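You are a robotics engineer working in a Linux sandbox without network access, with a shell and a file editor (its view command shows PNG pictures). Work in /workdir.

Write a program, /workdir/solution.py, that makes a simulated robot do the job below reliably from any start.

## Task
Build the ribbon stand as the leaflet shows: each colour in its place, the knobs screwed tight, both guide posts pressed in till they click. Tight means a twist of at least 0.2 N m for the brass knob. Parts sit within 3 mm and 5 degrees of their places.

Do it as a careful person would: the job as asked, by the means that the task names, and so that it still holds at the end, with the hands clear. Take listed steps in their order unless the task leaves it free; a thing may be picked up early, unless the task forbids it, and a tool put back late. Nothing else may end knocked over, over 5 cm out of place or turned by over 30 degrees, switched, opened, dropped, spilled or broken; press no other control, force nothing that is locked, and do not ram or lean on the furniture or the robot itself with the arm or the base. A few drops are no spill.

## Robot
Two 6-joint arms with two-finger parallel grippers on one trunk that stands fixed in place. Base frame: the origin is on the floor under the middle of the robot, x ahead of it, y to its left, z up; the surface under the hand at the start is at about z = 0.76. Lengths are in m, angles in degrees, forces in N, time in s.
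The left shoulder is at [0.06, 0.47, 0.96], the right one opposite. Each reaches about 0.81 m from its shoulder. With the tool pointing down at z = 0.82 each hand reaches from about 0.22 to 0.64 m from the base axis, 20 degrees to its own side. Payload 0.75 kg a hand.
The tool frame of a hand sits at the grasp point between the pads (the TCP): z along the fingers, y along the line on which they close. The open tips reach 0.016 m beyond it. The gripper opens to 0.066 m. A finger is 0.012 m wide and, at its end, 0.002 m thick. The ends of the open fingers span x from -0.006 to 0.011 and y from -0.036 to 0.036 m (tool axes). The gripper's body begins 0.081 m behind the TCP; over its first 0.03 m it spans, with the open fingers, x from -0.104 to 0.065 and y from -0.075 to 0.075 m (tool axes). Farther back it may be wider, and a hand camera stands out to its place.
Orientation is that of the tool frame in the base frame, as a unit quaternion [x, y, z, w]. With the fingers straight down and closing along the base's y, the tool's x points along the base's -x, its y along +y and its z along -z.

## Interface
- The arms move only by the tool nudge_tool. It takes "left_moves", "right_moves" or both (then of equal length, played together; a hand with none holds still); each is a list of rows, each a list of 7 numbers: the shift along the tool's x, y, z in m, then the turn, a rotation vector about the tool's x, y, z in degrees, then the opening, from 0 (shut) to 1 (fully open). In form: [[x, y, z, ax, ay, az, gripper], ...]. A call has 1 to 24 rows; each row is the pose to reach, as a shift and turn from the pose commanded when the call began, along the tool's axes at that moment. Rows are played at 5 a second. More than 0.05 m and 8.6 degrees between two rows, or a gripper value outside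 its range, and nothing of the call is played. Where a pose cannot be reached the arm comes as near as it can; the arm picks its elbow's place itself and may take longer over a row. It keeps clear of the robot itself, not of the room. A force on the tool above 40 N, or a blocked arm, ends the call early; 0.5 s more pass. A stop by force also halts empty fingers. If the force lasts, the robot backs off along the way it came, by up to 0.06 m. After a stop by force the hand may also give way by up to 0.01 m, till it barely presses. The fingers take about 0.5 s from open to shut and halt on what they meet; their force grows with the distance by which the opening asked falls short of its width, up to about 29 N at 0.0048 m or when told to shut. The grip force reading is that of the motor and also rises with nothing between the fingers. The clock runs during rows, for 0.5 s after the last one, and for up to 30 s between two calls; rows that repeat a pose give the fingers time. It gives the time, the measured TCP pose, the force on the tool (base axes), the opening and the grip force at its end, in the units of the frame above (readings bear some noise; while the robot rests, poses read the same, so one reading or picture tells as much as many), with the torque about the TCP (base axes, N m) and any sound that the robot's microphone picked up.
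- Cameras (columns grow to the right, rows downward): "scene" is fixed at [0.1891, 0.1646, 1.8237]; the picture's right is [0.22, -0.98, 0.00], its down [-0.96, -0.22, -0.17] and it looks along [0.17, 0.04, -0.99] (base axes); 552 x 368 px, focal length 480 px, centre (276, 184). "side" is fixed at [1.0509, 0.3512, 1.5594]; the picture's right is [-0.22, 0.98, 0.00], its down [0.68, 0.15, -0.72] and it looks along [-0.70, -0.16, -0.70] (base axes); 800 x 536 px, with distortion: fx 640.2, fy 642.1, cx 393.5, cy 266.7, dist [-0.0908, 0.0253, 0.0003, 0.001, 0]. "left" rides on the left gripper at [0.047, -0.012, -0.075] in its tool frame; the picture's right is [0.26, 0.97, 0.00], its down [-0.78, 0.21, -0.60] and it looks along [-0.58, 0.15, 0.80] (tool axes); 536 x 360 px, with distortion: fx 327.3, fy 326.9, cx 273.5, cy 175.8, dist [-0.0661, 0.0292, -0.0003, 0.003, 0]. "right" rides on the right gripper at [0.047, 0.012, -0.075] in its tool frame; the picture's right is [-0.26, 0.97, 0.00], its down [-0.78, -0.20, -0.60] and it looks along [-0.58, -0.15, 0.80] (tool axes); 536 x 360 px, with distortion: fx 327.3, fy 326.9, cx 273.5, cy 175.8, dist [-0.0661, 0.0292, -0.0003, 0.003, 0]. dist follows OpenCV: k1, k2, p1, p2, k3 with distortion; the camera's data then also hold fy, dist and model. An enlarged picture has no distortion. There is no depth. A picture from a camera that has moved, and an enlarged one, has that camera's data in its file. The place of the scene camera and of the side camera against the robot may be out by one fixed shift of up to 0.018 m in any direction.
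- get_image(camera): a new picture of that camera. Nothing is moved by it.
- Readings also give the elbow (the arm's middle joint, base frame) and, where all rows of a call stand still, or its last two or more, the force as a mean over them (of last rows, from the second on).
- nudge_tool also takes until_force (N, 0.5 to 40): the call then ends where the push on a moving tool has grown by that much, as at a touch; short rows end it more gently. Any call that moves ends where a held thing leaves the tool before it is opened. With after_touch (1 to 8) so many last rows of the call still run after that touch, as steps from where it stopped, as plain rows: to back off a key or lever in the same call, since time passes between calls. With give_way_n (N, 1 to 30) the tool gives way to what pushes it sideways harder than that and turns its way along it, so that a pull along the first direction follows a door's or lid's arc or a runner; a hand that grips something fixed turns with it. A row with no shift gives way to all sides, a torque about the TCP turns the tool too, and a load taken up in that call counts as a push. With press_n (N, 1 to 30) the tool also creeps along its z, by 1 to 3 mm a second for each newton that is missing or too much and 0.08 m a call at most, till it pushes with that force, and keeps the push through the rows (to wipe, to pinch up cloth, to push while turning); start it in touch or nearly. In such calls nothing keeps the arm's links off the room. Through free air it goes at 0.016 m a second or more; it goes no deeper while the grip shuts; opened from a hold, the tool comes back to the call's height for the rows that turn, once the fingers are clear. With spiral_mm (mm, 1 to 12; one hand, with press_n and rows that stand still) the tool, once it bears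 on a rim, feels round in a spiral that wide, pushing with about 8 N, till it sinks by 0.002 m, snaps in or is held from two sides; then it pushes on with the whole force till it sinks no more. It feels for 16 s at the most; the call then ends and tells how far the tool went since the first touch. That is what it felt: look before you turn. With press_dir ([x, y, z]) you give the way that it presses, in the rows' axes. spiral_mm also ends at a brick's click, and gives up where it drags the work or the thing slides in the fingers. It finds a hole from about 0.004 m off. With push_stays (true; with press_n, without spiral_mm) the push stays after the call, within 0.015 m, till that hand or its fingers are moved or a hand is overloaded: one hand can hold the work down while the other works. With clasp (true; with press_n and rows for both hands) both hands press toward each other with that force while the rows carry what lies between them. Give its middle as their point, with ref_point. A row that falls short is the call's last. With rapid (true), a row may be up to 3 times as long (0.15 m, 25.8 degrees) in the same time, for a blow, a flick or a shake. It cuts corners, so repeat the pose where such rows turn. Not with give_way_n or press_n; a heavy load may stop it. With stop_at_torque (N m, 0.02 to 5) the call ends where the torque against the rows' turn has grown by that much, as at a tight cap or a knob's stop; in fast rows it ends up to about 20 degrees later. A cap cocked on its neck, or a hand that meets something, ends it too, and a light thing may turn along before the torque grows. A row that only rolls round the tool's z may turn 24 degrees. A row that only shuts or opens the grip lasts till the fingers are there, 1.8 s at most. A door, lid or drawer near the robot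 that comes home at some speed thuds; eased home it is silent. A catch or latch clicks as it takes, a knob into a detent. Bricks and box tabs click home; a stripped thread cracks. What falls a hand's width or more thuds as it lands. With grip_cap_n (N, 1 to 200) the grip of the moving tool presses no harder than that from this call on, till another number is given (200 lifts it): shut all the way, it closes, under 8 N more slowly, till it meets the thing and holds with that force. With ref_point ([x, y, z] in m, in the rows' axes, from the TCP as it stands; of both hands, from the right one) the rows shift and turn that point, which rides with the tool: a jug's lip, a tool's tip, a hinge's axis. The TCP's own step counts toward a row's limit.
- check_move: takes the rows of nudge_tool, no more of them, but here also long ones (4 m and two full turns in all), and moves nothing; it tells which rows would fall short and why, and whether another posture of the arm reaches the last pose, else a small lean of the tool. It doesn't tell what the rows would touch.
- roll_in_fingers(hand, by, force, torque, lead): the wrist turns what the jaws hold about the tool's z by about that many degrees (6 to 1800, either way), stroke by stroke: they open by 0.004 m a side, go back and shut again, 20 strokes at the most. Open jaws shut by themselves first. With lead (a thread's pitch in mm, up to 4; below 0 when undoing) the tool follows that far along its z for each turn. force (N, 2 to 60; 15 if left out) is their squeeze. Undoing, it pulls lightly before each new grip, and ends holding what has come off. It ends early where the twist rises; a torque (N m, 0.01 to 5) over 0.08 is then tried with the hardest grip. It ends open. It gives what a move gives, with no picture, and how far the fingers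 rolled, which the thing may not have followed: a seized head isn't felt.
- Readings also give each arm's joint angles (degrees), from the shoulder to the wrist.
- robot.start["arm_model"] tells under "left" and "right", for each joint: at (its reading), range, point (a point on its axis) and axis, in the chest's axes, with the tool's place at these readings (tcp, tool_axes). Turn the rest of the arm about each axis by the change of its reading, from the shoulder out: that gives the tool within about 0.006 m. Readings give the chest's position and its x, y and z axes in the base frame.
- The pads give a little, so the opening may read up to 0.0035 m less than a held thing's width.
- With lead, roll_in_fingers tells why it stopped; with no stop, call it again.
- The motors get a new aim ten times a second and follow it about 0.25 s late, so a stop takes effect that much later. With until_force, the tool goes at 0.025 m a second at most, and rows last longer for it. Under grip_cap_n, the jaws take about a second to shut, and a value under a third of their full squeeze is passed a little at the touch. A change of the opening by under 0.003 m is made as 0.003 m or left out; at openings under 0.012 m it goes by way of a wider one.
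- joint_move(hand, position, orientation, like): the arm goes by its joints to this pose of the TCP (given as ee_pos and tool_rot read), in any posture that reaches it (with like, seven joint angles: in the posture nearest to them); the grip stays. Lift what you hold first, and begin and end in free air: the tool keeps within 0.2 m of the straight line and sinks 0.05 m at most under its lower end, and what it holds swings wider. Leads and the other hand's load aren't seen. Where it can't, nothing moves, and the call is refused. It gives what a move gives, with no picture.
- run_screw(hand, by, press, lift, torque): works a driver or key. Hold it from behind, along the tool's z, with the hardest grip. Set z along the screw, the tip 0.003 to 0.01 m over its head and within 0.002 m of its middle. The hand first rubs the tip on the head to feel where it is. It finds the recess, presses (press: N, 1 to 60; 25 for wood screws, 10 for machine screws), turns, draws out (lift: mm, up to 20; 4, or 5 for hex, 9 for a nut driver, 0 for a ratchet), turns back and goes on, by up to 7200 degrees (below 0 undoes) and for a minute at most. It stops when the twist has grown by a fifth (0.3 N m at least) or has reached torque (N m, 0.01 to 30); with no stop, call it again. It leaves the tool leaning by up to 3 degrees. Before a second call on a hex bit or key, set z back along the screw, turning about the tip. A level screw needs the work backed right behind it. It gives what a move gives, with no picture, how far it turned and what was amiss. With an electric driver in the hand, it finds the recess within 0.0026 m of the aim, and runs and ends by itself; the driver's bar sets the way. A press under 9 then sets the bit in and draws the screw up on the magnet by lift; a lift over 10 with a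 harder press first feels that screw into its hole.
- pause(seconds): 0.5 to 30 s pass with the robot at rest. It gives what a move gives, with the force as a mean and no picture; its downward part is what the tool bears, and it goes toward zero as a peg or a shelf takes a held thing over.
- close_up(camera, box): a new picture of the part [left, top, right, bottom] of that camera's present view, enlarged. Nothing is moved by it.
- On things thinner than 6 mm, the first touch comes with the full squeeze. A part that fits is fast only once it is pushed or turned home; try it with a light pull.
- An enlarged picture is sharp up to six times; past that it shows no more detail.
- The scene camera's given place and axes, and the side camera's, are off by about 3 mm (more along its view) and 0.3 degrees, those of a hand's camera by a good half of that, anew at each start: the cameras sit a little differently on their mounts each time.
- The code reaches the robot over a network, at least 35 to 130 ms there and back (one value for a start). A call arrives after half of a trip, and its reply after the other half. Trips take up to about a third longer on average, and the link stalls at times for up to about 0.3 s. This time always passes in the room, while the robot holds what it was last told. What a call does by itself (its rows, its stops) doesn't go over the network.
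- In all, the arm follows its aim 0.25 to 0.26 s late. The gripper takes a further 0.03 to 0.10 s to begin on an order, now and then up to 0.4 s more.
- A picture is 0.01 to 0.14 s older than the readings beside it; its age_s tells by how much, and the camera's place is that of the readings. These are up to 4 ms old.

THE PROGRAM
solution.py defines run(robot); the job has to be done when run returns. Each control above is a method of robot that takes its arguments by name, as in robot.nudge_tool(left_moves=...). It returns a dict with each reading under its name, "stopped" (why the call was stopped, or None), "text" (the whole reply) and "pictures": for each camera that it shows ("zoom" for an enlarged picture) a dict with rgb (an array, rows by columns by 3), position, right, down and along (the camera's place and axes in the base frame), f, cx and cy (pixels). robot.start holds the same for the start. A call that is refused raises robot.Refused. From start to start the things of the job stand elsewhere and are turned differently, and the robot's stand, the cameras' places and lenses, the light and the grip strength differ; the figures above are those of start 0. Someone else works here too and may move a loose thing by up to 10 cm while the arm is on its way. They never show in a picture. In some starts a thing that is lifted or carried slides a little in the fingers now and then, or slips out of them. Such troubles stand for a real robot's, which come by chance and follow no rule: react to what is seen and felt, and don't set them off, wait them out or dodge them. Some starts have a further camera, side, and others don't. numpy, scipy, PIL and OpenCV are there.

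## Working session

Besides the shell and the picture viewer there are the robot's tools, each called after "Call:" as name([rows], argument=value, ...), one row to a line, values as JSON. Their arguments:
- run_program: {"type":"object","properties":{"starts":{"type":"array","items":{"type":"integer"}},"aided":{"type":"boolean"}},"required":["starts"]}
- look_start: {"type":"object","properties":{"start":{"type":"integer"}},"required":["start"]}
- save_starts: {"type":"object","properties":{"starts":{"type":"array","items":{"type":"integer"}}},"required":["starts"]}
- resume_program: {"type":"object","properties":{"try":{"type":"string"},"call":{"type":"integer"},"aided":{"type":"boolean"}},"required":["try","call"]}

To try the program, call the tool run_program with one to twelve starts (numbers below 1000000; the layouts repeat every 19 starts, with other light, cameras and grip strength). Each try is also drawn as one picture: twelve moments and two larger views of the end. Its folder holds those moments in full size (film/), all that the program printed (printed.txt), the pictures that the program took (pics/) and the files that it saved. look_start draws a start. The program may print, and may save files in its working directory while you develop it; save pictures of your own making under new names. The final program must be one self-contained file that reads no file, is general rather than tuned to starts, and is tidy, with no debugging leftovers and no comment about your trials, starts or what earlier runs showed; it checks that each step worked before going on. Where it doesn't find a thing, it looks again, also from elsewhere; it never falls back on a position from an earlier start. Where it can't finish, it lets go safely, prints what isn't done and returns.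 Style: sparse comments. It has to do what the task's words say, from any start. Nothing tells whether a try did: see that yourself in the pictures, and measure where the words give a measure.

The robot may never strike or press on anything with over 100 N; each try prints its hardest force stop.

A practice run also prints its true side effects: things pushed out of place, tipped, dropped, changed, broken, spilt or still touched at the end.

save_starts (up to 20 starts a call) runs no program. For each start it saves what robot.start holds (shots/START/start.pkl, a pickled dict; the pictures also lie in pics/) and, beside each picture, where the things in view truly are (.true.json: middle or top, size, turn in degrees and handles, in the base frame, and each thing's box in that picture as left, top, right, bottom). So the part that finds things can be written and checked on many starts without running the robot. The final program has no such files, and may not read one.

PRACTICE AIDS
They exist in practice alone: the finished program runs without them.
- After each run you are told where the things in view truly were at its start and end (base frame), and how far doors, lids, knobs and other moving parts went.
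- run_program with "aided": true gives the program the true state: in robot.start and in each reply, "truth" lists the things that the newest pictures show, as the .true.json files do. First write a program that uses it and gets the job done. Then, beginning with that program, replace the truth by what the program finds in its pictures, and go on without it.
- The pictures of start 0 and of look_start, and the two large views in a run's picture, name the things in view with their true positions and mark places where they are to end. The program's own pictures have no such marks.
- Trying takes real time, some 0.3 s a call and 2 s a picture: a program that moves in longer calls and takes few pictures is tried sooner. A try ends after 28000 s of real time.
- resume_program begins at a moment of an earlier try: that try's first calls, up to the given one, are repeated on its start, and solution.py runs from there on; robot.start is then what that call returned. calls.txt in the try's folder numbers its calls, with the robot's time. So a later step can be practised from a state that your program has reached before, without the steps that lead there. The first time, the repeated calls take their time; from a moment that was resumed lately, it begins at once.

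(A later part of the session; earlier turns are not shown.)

```bash
cd /workdir; sed -n 518,800p src/f_job.py
```

```text
        """Gets the part for a seat into the left hand; returns the tool's pose for seating it."""
        world, left, right = self.world, self.left, self.right
        self.take_stock(seat.name)
        for _ in range(6):
            thing = min(world.parts(seat.name), key=lambda thing: (
                thing.middle[2] < world.table + BASE_TOP or clearance(thing.middle[None], [world.base], 0.04)[0] > 0.03,
                np.linalg.norm(thing.middle - left.shoulder)))
            if thing.shape is BAR and abs(thing.T[2, 1]) > 0.9:
                self.topple(thing)
                self.survey()
                self.take_stock(seat.name)
                continue
            thing.T = facing(thing, unit(left.shoulder - thing.middle) + UP)
            cost, hold, take, put = self.direct(thing, seat) or (np.inf, None, None, None)
            log("  plan", hold and hold.pitch, round(cost, 1))  #dev
            if not hold or (cost > 4 and any(way[0] + 3 < cost for way in self.takes(right, thing, holds(seat.shape)))):
                if seat.shape is POST:
                    by_shaft = [hold for hold in holds(POST) if 90 <= abs(hold.pitch) <= 120 and hold.height <= 31]
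                    ways = [way for way in self.takes(right, thing, by_shaft) if way[0] < 8]
                    if ways:
                        put = self.seat_pose(seat)
                        self.inspect_base(seat, put)
                        log("  handover", ways[0][1].pitch, round(ways[0][0], 1))  #dev
                        if self.pick(right, thing, *ways[0][1:]):
                            self.hand_over()
                            return put
                        continue
                    taker, goals = right, [(LYING, [hold for hold in by_shaft if hold.cost == 0])]
                else:
                    slanted = [hold for hold in holds(seat.shape) if abs(hold.pitch) == 45]
                    taker, goals = left, [(UPRIGHT, holds(seat.shape)[:1]), (LYING, slanted)]
                if self.relay(thing, taker, goals):
                    continue
            if not hold:
                break
            self.inspect_base(seat, put)
            if self.pick(left, thing, hold, take):
                return put
        raise Trouble("there is no way to take the %s" % seat.name)

    # ------------------------------------------------------------ building

    def enter(self, seat, put, mouth, depth, needed):
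        """Lines the held part up and lowers it past a mouth's height; tries again where it lands on the rim.

        needed is the depth that shows it to be in, at the first try and at later ones.
        """
        arm, world = self.left, self.world
        clear = BASE_TOP + 0.018 if seat.shape is POST else STUD_TOP + 0.011
        for attempt, aside in enumerate([(0, 0), (0, 0), (-2.2, 0), (2.2, 0), (0, 1.8), (0, -1.8)]):
            if attempt:
                arm.rise(clear - mouth)
            else:
                self.travel(arm, self.over_seat(seat, put, clear))
            picture = arm.look()
            self.see_held(arm, picture)
            self.see_base(picture)
            foot = self.held[arm].T[:3, 3]
            if seat.shape is KNOB and np.hypot(*foot[:2]) > 0.0038:
                raise Trouble("the knob sits too far off the wrist's axis to be turned")
            shift = arm.T[:3, :2] @ aside * [0.001, 0.001, 0]
            above = arm.land(shifted(self.over_seat(seat, put, mouth), shift), foot, depth,
                             twist=0.2 if seat.shape is BAR else 2)
            log("  entered %.1f" % (1000 * above), 1000 * apply(inverse(world.base.T @ seat.T), self.in_hand(arm)[0].T[:3, 3]))  #dev
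            if above < -needed[attempt > 0]:
                return
        raise Trouble("the %s does not go in" % seat.name)

    def over_seat(self, seat, put, height):
        return self.tool_over(self.left, self.world.base.T @ raised(seat.T, height - seat.T[2, 3]), put)

    def thread(self, seat, put):
        """Lowers the held ring, reel or bar over its spindle onto its seat."""
        arm, level = self.left, seat.T[2, 3]
        mouth = STUD_TOP if seat.shape is BAR else SPINDLE_TOP
        self.enter(seat, put, mouth, 0.006, (0.003, 0.003))
        foot = self.held[arm].T[:3, 3]
        for height in np.linspace(mouth - 0.006, level + 0.004, int((mouth - level) / 0.025) + 2)[1:]:
            miss = arm.carry(foot, apply(self.over_seat(seat, put, height), foot))
            log("    lowered", 1000 * miss)  #dev
            if miss[2] > 0.008:
                break
        arm.sink(foot, apply(self.over_seat(seat, put, level), foot)[2])
        self.release(arm, max(STUD_TOP + 0.01 - level, 0.035))

    def regrip(self, seat):
        """Shuts the fingers on the knob that sits on its stud, their tips well above the bar."""
        arm = self.left
        place = apply(self.world.base.T @ seat.T, UP * 0.017)
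        for _ in range(3):
            log("    regrip", 1000 * (place - apply(arm.T, PADS)), "tilt %.1f" % angle(arm.T[:3, 2], -UP))  #dev
            if -0.003 < apply(arm.T, PADS)[2] - place[2] < 0.002 and angle(arm.T[:3, 2], -UP) < 3:
                break
            R = swing(arm.T[:3, 2], -UP) @ arm.T[:3, :3]
            arm.land(pose(R, place - R @ PADS), PADS, tolerance=0.002)
        arm.settle(shifted(arm.T, (place - apply(arm.T, PADS)) * [1, 1, 0]), PADS, 0.001)
        arm.grip(0)
        if abs(arm.width - WIDTHS[KNOB]) > 0.005:
            raise Trouble("the knob is not on its stud")

    def stroke(self):
        """Turns the knob as far as the wrist goes, leaning on it so that the base stays; returns the most twist met."""
        arm, most = self.left, 0
        arm.push(PADS, 8)
        while arm.rolled < 160:
            if arm.roll(min(165 - arm.rolled, 140), 6, stop_at_torque=0.12):
                arm.push(PADS, 12)
                for _ in range(min(10, int((170 - arm.rolled) / 3))):
                    arm.roll(3)
                    most = max(most, arm.twist)
                    log("    tighten j6 %.1f lag %.2f twist %.2f w %.1f" % (arm.rolled, (arm.reading - arm.command)[5], arm.twist, 1000 * arm.width), arm.force)  #dev
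                    if most > 0.42:
                        break
                break
        log("    stroke twist %.2f w %.1f" % (arm.twist, 1000 * arm.width), arm.force)  #dev
        return most

    def screw(self, seat, put):
        """Turns the knob on its stud down tight, stroke by stroke."""
        arm = self.left
        if not self.held[arm]:
            arm.opening = 0.04
            self.travel(arm, raised(put, 0.03))
            self.regrip(seat)
        self.held[arm] = None
        arm.relax()
        enough = 0.38
        for _ in range(16):
            twist = self.stroke()
            log("    tips above bar %.1f" % (1000 * apply(inverse(self.world.base.T @ seat.T), apply(arm.T, TIPS))[2]))  #dev
            if apply(inverse(self.world.base.T @ seat.T), apply(arm.T, TIPS))[2] < 0.002:
                twist = 0  # The fingertips may have rubbed on the bar.
            arm.grip(0.04)
            if twist > enough:
                arm.rise(0.03)
                arm.synchronise()
                self.travel(arm, raised(put, 0.035))
                return
            enough = max(enough - 0.04 * (twist > 0), 0.3)
            arm.roll(-165 - arm.rolled)
            self.regrip(seat)
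        raise Trouble("the knob does not come tight")

    def press(self, post, put):
        """Presses on the cap of the post that stands in its hole, with the shut fingertips."""
        arm = self.left
        top = apply(self.world.base.T @ post.T, UP * POST.high[2])
        if gap(arm.T, raised(put, 0.03))[0] > 0.015:
            self.travel(arm, raised(put, 0.03))
        arm.grip(0.003)
        if arm.land(shifted(arm.T, top - apply(arm.T, TIPS)), TIPS, 0.002, tolerance=0.001) > 0.008:
            raise Trouble("the guide post stands too high")
        arm.push(TIPS, 34)
        arm.relax()
        arm.opening = opening_for(POST)
        arm.rise(0.02)

    def step(self, seat, again):
        """Brings one part into its seat, going on from what an earlier attempt has left there."""
        arm, part = self.left, None
        log("STEP", seat.name, again)  #dev
        snapshot(self, "step", seat, again)  #dev
        if again:
            put = self.seat_pose(seat)
            self.inspect_base(seat, put)
            part = self.examine_seat(seat)
        if part is None:
            put = self.fetch(seat)
            snapshot(self, "fetched", seat, put)  #dev
        if seat.shape is KNOB:
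            if part is None:
                self.enter(seat, put, STUD_TOP, 0.005, (0.0003, -0.001))
            self.screw(seat, put)
            part = self.see_seat(seat)
        elif seat.shape is POST:
            if part is None:
                self.enter(seat, put, BASE_TOP, 0.0105, (0.005, 0.005))
                self.release(arm, 0.03)
                part = self.see_seat(seat)
            arm.sounds = ""
            if part:
                self.press(part, put)
                part = self.see_seat(seat)
            if part and not arm.clicked and part.T[2, 3] > seat.T[2, 3] + 0.0007:
                raise Trouble("the guide post has not clicked in")
        elif part is None:
            self.thread(seat, put)
            part = self.see_seat(seat)
        if part is None or abs(part.middle[2] - seat.middle[2]) > 0.0035 or angle(part.axis, UP) > 5:
            raise Trouble("the %s is not in its place" % seat.name)
        self.world.placed.append(seat)
        self.failed = []

    def let_go(self):
        """Sets down what the hands hold and takes them clear."""
        for arm in self.arms:
            arm.wait()
            if not self.holding(arm):
                self.held[arm] = None
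                if arm not in self.parked:
                    arm.grip(arm.width + 0.012)
                    arm.back_off(0.03)
        for arm in sorted(self.arms, key=self.holding):
            if arm not in self.parked:
                foot = (self.in_hand(arm)[0].T if self.held[arm] else arm.T @ pose(None, TIPS))[2, 3]
                arm.rise(max(self.world.table + STUD_TOP + 0.015 - foot, 0.01))
            if self.held[arm]:
                self.put_away(arm)
            self.park(arm)

    def draw_near(self):
        """Slides the base a little towards the left arm, where that would have to work stretched out."""
        arm, base, world = self.left, self.world.base, self.world
        tools = [raised(holds(seat.shape)[0].tool(base.T @ seat.T, 0), 0.015) for seat in STEPS[-5:]]
        outline = apply(base.T, BASE.lines[0][BASE.lines[0][:, 2] < 0.001] + UP * 0.004)

        def cost(shift):
            way = outline + np.linspace(0, 1, 6)[1:, None, None] * shift
            if shift.any() and (clearance(way, world.things(base)) < np.minimum(
                    clearance(outline, world.things(base)) - 0.0005, 0.008)).any():
                return np.inf
            return max(0.945, *(arm.stretch(shifted(tool, shift)) for tool in tools)) + 0.012 * shift.any() + 0.1 * np.linalg.norm(shift)

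        shift = min((length * heading(way) for length in (0, 0.015, 0.025, 0.035) for way in range(0, 360, 15)), key=cost)
        if not shift.any():
            return
        log("  draw near", 1000 * shift, cost(shift), cost(0 * shift))  #dev
        spindle = apply(base.T, np.array([*SPINDLES[1], 62]) / 1000)
        tool = min((pose(hand_rotation(bearing(shift) + side), spindle) for side in (-90, 90)),
                   key=lambda tool: abs(wrap(bearing(-tool[:3, 0]) - bearing(spindle - arm.shoulder))))
        arm.opening = 0.04
        self.travel(arm, raised(tool, 0.06))
        arm.go(tool, 0.01)
        arm.grip(0.022)
        arm.go(shifted(tool, shift + 0.003 * unit(shift)), 0.003)
        arm.grip(0.04)
        arm.rise(0.06)
        base.T = shifted(base.T, shift)
        self.survey()

    def insist(self, seat, first=0):
        """Does a step, starting over from a fresh look at the table where it goes wrong."""
        for attempt in range(first, 10):
            try:
                if attempt:
                    self.let_go()
                    self.survey()
                if not self.as_found:
                    self.take_stock(seat.name)
                    self.draw_near()
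                return self.step(seat, attempt > 0)
            except (Trouble, self.robot.Refused) as trouble:
                print("Trying again, as", trouble)
                log("TROUBLE", trouble)  #dev
        raise Trouble("the %s could not be fitted" % seat.name)

    def build(self):
        self.prepare()
        for seat in STEPS:
            self.insist(seat)


def run(robot):
    robot = Counted(robot)  #dev
    job = Job(robot)
    try:
        job.build()
        print("The ribbon stand is built.")
    except (Trouble, robot.Refused) as trouble:
        print("Stopped, as %s. Not done: %s." % (trouble, ", ".join(
            seat.name for seat in STEPS if seat not in job.world.placed)))
    except Exception:  #dev
        log(traceback.format_exc()); print("CRASH")  #dev
    try:
        job.let_go()
    except (Trouble, robot.Refused) as trouble:
        print("The hands are not clear, as", trouble)
    finish()  #dev
```

```bash
cd /workdir; cat src/d_find.py src/e_plan.py
```

```text
# ---------------------------------------------------------------- finding things

# Log colour against that of the boards: red over green, blue over green, brightness; and how far each may stray.
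MATERIALS = {
    "wood": ((0, 0, -0.1), (0.12, 0.16, 0.45)),
    "dark wood": ((0.17, 0.14, -0.65), (0.19, 0.15, 0.65)),
    "black": ((-0.17, 0.35, -0.95), (0.16, 0.16, 0.75)),
    "steel": ((-0.2, 0.36, 0), (0.14, 0.17, 0.85)),
    "paper": ((-0.15, 0.29, 0.3), (0.09, 0.11, 0.5)),
    "brass": ((0.1, -0.7, -0.1), (0.25, 0.38, 0.8)),
    "red": ((0.9, 0.36, -0.95), (0.35, 0.2, 0.6)),
    "yellow": ((0.05, -0.75, 0.05), (0.2, 0.35, 0.55)),
    "green": ((-0.9, -0.12, -0.35), (0.4, 0.25, 0.6)),
    "white": ((-0.18, 0.33, 0.6), (0.12, 0.14, 0.35)),
    "purple": ((0.18, 0.95, -0.55), (0.18, 0.28, 0.6)),
    "blue": ((-0.55, 0.88, -0.2), (0.28, 0.28, 0.6)),
}
RISER = 0.008
UPRIGHT, LYING, UPSIDE_DOWN = (turn([0, 1, 0], degrees) for degrees in (0, 90, 180))


def log_colour(rgb):
    red, green, blue = np.moveaxis(np.log(rgb + np.float32(4)), -1, 0)
    return np.stack([red - green, blue - green, green], -1)


def board_colour(picture):
    colours = log_colour(Plan(picture, TABLE, (0.3, 0.55, -0.25, 0.75), 0.003).rgb).reshape(-1, 3)
    middle = np.array([0.2, -0.38, 4.8])
    for width in ((0.25, 0.25, 1), (0.15, 0.15, 0.6), (0.1, 0.1, 0.5)):
        middle = np.median(colours[(np.abs(colours - middle) < width).all(1)], 0)
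    return middle


def floor_behind(picture, point, things, table):
    """The height at which the line of sight through a point meets a thing or the table."""
    levels = np.arange(table + 0.115, table, -0.0005)
    way = point - picture.eye
    inside = clearance(picture.eye + np.outer((levels - picture.eye[2]) / way[2], way), things) < 0
    return levels[inside.argmax()] if inside.any() else table


def attitudes(shape, fallen):
    """The ways in which a thing may rest."""
    ways = {POST: [LYING, UPRIGHT, UPSIDE_DOWN], KNOB: [UPRIGHT, UPSIDE_DOWN, LYING, turn([0, 1, 0], 57)],
            BAR: [UPRIGHT, turn([1, 0, 0], 90)]}.get(shape, [UPRIGHT, LYING])
    return ways if fallen else ways[:1]


def resting(shape, R, point):
    """The pose of a shape with its middle above a point and its lowest part at that point's height."""
    return pose(R, point - R @ shape.middle - UP * ((shape.points - shape.middle) @ R[2]).min())


def grain(image, blur, faint):
    """The direction of an image's steps at each pixel, as the cosine and sine of twice its angle."""
    across, down = (np.atleast_3d(cv2.Scharr(image, cv2.CV_32F, k, 1 - k, scale=1 / 32)) for k in (1, 0))
    parts = np.stack([across ** 2 - down ** 2, 2 * across * down, across ** 2 + down ** 2], -1).sum(2)
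    parts = cv2.GaussianBlur(parts, (0, 0), blur)
    return parts[..., :2] / (parts[..., 2:] + faint ** 2)


class Finder:
    """Looks in one picture for patches with the colour and the outline of a thing."""
    STEP = 0.0015

    def __init__(self, picture, reference, table, area=WORK_AREA):
        self.picture, self.table, self.layers = picture, table, {}
        self.plan = Plan(picture, table + 0.015, area, self.STEP)
        self.free = self.plan.valid & (picture.sample(self.plan.pixels, picture.hidden) == 0)
        self.free &= (self.plan.points - picture.eye) @ picture.T[:3, 2] > 0.05
        self.colour = log_colour(self.plan.rgb * np.float32(picture.gain_against(reference))) - board_colour(reference)
        self.grain = grain(np.log(self.plan.rgb + np.float32(20)), 1.2, 0.07)
        before = log_colour(reference.sample(reference.project(self.plan.points))) - board_colour(reference)
        self.changed = (np.abs(cv2.blur(self.colour - before, (3, 3))) > [0.12, 0.12, 0.2]).any(-1)

    def layer(self, material):
        if material not in self.layers:
            middle, width = MATERIALS[material]
            self.layers[material] = 1 / (1 + (((self.colour - middle) / width) ** 2).sum(-1) ** 3)
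            if material == "steel":
                glint = cv2.GaussianBlur(cv2.Laplacian(np.float32(self.colour), -1) ** 2, (0, 0), 1.5).sum(-1)
                self.layers[material] *= glint / (glint + 0.08)
        return np.float32(self.free * self.layers[material])

    def silhouette(self, thing):
        mask = np.zeros(self.free.shape, np.uint8)
        for hull in thing.shape.hulls:
            spots = self.picture.on_level(self.picture.project(apply(thing.T, hull)), self.plan.z)
            pixels = np.int32(16 * (spots[:, :2] - self.plan.origin) / self.STEP)
            cv2.fillConvexPoly(mask, cv2.convexHull(pixels), 1, shift=4)
        return mask

    def unchanged(self, thing):
        """Whether the place of a thing looks as it did in the reference picture."""
        inside = self.silhouette(thing) > 0
        return self.changed[inside].sum() < 0.15 * inside.sum()

    def without(self, things, changes_only=False):
        """The same search, leaving out the pixels of known things, and those that have not changed if asked."""
        other = copy.copy(self)
        for thing in things:
            other.free = other.free & (cv2.dilate(self.silhouette(thing), np.ones((3, 3))) == 0)
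        if changes_only:
            patches = cv2.erode(np.uint8(self.changed & other.free), np.ones((2, 2)))
            other.free = other.free & (cv2.dilate(patches, np.ones((11, 11))) > 0)
        return other

    def cover(self, thing):
        """The share of a thing's silhouette that has its colour."""
        inside = self.silhouette(thing) > 0
        return float(self.layer(KINDS[thing.name][1])[inside].sum() / max(inside.sum(), 1))

    def miscoloured(self, thing):
        """Whether another kind of the same shape has more of a thing's colour."""
        return any(self.cover(Thing(name, shape, thing.T)) > self.cover(thing) + 0.1
                   for name, (shape, _) in KINDS.items() if shape is thing.shape)

    def leaflet(self):
        """The leaflet, by the white strip along its foot."""
        def outline(step):
            x, y = np.meshgrid(*[np.arange(-80, 81) * step] * 2)
            depth = np.where(x < -0.002, 0.002 - x / 4, -x)
            return np.float32(np.where(x > 0.02, 1, np.maximum(depth, np.abs(y) - 0.215)))

        _, spot, degrees = next(self.patches("paper", outline, np.arange(-24, 25, 1.5), 1, 2))
        foot = self.picture.on_level(self.picture.project(spot), self.table) + [0.003, 0, 0]
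        return Thing("leaflet", LEAFLET, pose(turn(UP, degrees) @ turn([0, 1, 0], 30), foot))

    def patches(self, material, outline, turns, count, coarse):
        """The best places and turns for an outline, given as a function from points to distances."""
        step = self.STEP * coarse
        layers = np.dstack([self.layer(material), self.grain * self.free[..., None]])
        layers = cv2.split(np.ascontiguousarray(cv2.blur(layers, (coarse, coarse))[::coarse, ::coarse]))
        distance = outline(step)
        best, best_turn = np.full(layers[0].shape, -1.0), np.zeros(layers[0].shape)
        for degrees in turns:
            matrix = cv2.getRotationMatrix2D([len(distance) // 2] * 2, -float(degrees), 1)
            turned = cv2.warpAffine(distance, matrix, distance.shape, borderMode=cv2.BORDER_REPLICATE)
            inside, rim, around = ((turned > low) & (turned <= high) for low, high in
                                   ((-1, -0.001), (-0.002, 0.002), (0.002, 0.008 + step)))
            kernels = np.dstack([inside / inside.sum() - 0.4 * around / around.sum(),
                                 grain(turned, 0.5, 1e-5) * rim[..., None] / rim.sum()])
            score = sum(cv2.filter2D(layer, -1, kernel, borderType=cv2.BORDER_CONSTANT)
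                        for layer, kernel in zip(layers, cv2.split(np.float32(kernels)))) / 2
            best, best_turn = np.maximum(best, score), np.where(score > best, degrees, best_turn)
        for _ in range(count):
            row, column = np.unravel_index(best.argmax(), best.shape)
            yield best[row, column], self.plan.place(np.array([column, row]) * coarse), best_turn[row, column]
            cv2.circle(best, (int(column), int(row)), int(0.024 * coarse / step), -1, -1)

    def guesses(self, name, R, known, count, fallen):
        shape, material = KINDS[name]
        large = shape.radius > 0.08
        half = np.ptp(shape.points @ R[2]) / 2

        def outline(step):
            span = np.arange(-int(shape.radius / step) - 8, int(shape.radius / step) + 9) * step
            points = np.stack(np.meshgrid(span, span, np.linspace(-0.9, 0.9, 5) * half), -1) @ R + shape.middle
            return np.float32(shape.distance(points).min(2))

        turns = range(0, 180, 4) if large else range(0, 180, 10) if abs(R[2, 2]) < 0.9 else [0]
        floors = [] if shape is BASE else [thing for thing in known if fallen or thing.shape.radius > 0.08]
        for score, spot, degrees in self.patches(material, outline, turns, count, 2 if large else 1):
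            if score > 0.2:
                floor = floor_behind(self.picture, spot, floors, self.table) + RISER * (shape is BAR and not fallen)
                height = shape.blocks[0, 3] if large else half
                spot = self.picture.on_level(self.picture.project(spot), floor + height) - UP * height
                for further in range(0, 360, 360 if len(turns) == 1 else 45 if shape is KNOB else 180):
                    yield resting(shape, turn(UP, degrees + further) @ R, spot)

    def find(self, name, known, count, fallen=False):
        """Things of a kind with their merits, the most likely first."""
        shape, found = KINDS[name][0], []
        spare = {POST: 4, RING: 2}.get(shape, 1)
        poses = [T for R in attitudes(shape, fallen) for T in self.guesses(name, R, known, count + spare, fallen)]
        if shape is POST:
            poses += [board.T @ pose(None, [x / 1000, y / 1000, 0.009])
                      for board in known if board.shape is SHORT_BOARD for x, y in HOLDERS]
        spread = [3, 3, 2.5, 9, 9, 15 if shape is KNOB else 4]
        if shape.radius > 0.08:
            spread = [3, 3, 4, 5, 5, 1.5] if fallen else [3, 3, 1, 0.1, 0.1, 1.5]
        for T in poses:
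            thing = Thing(name, shape, T)
            thing.T, support = fit(thing, [self.picture], known, spread)
            if not self.miscoloured(thing):
                found.append((np.nan_to_num(support) * self.cover(thing) ** 0.5, thing))
        chosen = []
        for merit, thing in sorted(found, key=lambda item: -item[0]):
            if all(np.linalg.norm(thing.middle - other.middle) > 0.016 for _, other in chosen):
                chosen.append((merit, thing))
        return chosen


KINDS = {"long board": (LONG_BOARD, "wood"), "short board": (SHORT_BOARD, "wood"),
         "base": (BASE, "dark wood"), "top bar": (BAR, "dark wood"),
         **{colour + " reel": (WIDE_REEL, colour) for colour in ("red", "yellow", "green")},
         **{colour + " reel": (NARROW_REEL, colour) for colour in ("white", "purple", "blue")},
         "spacer ring": (RING, "black"), "knob": (KNOB, "brass"), "guide post": (POST, "steel")}


# ---------------------------------------------------------------- planning holds

# A finger's sections (z, x from, x to, thickness) and the boxes of the hand's body, in the tool's frame, in mm.
SECTIONS = np.array([(-81, -25, 25, 35), (-50, -28, 30, 30), (-34, -26, 21, 20), (6, -6, 12.5, 5), (16, -3, 11, 2.5)])
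BODY = [((-25, 25), (-75, 75), (-112, -81)), ((-113, -25), (-22, 22), (-135, -95)),
        ((43, 65), (-24, 24), (-89, -67)), ((-30, 25), (-25, 25), (-230, -112))]
WIDTHS = {RING: 0.036, WIDE_REEL: 0.056, NARROW_REEL: 0.056, BAR: 0.024, KNOB: 0.028, POST: 0.016}


@functools.lru_cache(None)
def hand_points(opening):
    points = []
    for z in np.r_[16:-20:-4, -20:-82:-7.5]:
        low, high, thickness = (np.interp(z, SECTIONS[:, 0], SECTIONS[:, k]) for k in (1, 2, 3))
        points += itertools.product(np.linspace(low, high, 5), np.outer([-1, 1], 500 * opening + np.array(
            [0, thickness])).ravel(), [z])
    for box in BODY:
        points += itertools.product(*(np.linspace(a, b, int((b - a) / 14) + 2) for a, b in box))
    return np.array(points) / 1000


def opening_for(shape):
    return min(WIDTHS[shape] + 0.013, Arm.FULL)


class Hold:
    """A way to hold a thing: the tool's pitch against its axis, and where on that axis the pads lie."""

    def __init__(self, pitch, height, cost=0.0, pad=(3, 0, 9)):
        self.pitch, self.height, self.cost = pitch, height, cost
        R = turn([0, 1, 0], pitch) @ hand_rotation(0)
        self.T = pose(R, (UP * height - R @ pad) / 1000)

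    def tool(self, T, spin):
        return T @ pose(turn(UP, spin)) @ self.T


def holds(shape):
    def standing(pitches, tips, price, **options):
        return [Hold(pitch, tips + extra + 7 * np.cos(np.radians(pitch)) + 8 * abs(np.sin(np.radians(pitch))),
                     (pitch / price) ** 2 + extra / 2, **options) for pitch in pitches for extra in (0, 2.5)]

    if shape is POST:
        heights = {False: ((24, 0), (31, 1), (13, 1), (42, 2), (54, 3)), True: ((36, 0), (26, 1), (45, 1))}
        return [Hold(0, 53)] + [
            Hold(sense * (90 + lean), height, (lean / 20) ** 2 + price, (3, 0, 9.5 + abs(lean) / 12))
            for sense in (1, -1) for lean in (0, -15, 15, -30, 30, -45, 45) for height, price in heights[abs(lean) > 40]]
    if shape is KNOB:
        return (standing([0], 4, 1, pad=(0, 0, 9)) + standing([15, -15, 30, -30], 3, 15)
                + [Hold(pitch, 15, 4) for pitch in (45, -45, 90, -90, 135, -135)])
    if shape is BAR:
        return standing([0, 10, -10, 20, -20], 0.5, 10)
    return standing([0, 10, -10, 20, -20, 30, -30, 45, -45], 4 if shape is WIDE_REEL else 1.5, 20)


def levelled(thing):
    """The pose of a thing, turned about its axis in the one way that planning counts spins from."""
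    T = thing.T
    if thing.shape in (BAR, KNOB) and thing.axis[2] > 0.7:
        return T
    across = unit(np.cross(UP, thing.axis) if abs(thing.axis[2]) < 0.995 else np.cross(thing.axis, [1, 0, 0]))
    return pose(np.array([np.cross(across, thing.axis), across, thing.axis]).T, T[:3, 3])


def facing(thing, way):
    """The pose of a thing, with its axis turned towards a way if both its ends are alike."""
    if thing.shape in (KNOB, POST) or thing.axis @ way >= 0:
        return thing.T
    return thing.T @ pose(turn([1, 0, 0], 180), 2 * thing.shape.middle)


def cheapest(option):
    return option[0]


def backed(T, distance):
    return T @ pose(None, [0, 0, -distance])


class World:
    """What is known of the things on the table."""

    def __init__(self, table):
        self.table = table
        self.boards, self.fixed, self.loose, self.placed = [], [Thing("platform", PLATFORM, np.eye(4))], [], []
        self.base = None

    @property
    def built(self):
        return [self.base] + [part.at(self.base.T @ part.T) for part in self.placed] if self.base else []

    def parts(self, name):
        return [thing for thing in self.loose if thing.name == name]

    def is_loose(self, thing):
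        """Whether a part that was found lies by itself, and not in another thing or on a spindle or hole."""
        local = apply(inverse(self.base.T), thing.middle)[:2] * 1000
        mounted = np.linalg.norm(np.array(SPINDLES + HOLES) - local, axis=1).min() < 5 and thing.axis[2] > 0.95
        return not mounted and clearance(thing.middle[None], self.loose + self.built)[0] > 0.002

    def things(self, *but):
        return [thing for thing in self.boards + self.fixed + self.built + self.loose if thing not in but]

    def obstacles(self, *but):
        """All that rises above the table and the boards."""
        return self.things(*self.boards, *but) + [
            Thing("holders", HOLDER_PAIR, board.T) for board in self.boards if board.shape is SHORT_BOARD]

    def room(self, T, opening, *but):
        """How far the hand in a pose stays from everything; its body counts as thicker than it is."""
        local = hand_points(round(opening, 3))
        points, margin = apply(T, local), np.interp(local[:, 2], [-0.07, 0], [0.007, 0])
        floor = np.minimum(clearance(points, self.boards), points[:, 2] - self.table) + 0.004
        return (np.minimum(clearance(points, self.obstacles(*but)), floor) - margin).min()

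    def options(self, arm, thing, hold, rises=(0.02,), spins=None, but=()):
        """The tool's poses for a hold on a thing that the arm reaches, with their costs, the best first."""
        T, found = levelled(thing), []
        for spin in spins or range(0, 360, 180 if thing.shape is BAR else 15):
            tool = hold.tool(T, spin)
            lean = angle(tool[:3, 2], -UP)
            way = [tool, backed(tool, 0.025), *(raised(tool, rise) for rise in rises)]
            stretch = max(arm.stretch(step) for step in way)
            if lean > 50 or abs(tool[2, 1]) > 0.42 or stretch > 0.99:
                continue
            q = arm.solve(tool)
            if q is None:
                continue
            room = min(self.room(step, opening_for(thing.shape), thing, *but) for step in way[:2])
            if room > -0.0015:
                found.append(((lean / 40) ** 2 + (3 * tool[2, 1]) ** 2 + (max(0.006 - room, 0) / 0.003) ** 2
                              + (max(stretch - 0.94, 0) / 0.02) ** 2 + (abs(q[5]) / 165) ** 8 + (q[3] / 60) ** 2,
                              spin, tool))
        return sorted(found, key=cheapest)

    def free_spots(self, thing):
        """Places between the arms where a thing can be set down flat and clear of the others."""
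        radius = np.hypot(*thing.shape.high[:2]) / 1.4 if thing.shape is not POST else 0.03
        rim = np.array([radius * heading(k) for k in range(0, 360, 30)] + [[0, 0, 0]])
        corners = np.vstack([apply(board.T, board.shape.points)[:, :2] for board in self.boards + [self.base]])
        outline = cv2.convexHull(np.float32(corners))
        for x, y in itertools.product(np.arange(0.26, 0.5, 0.015), np.arange(-0.15, 0.2, 0.015)):
            spot = np.array([x, y, self.table + 0.004])
            if cv2.pointPolygonTest(outline, (x, y), True) < radius - 0.02:
                continue
            inside = clearance(spot + rim * (1 + 0.008 / radius), self.boards) < 0
            if inside.any() != inside.all():
                continue
            spot[2] = self.table + 0.008 * inside.all()
            room = clearance(spot + rim + UP * 0.008, self.obstacles(thing), 0.04).min()
            if room > 0.012:
                yield spot, room
```

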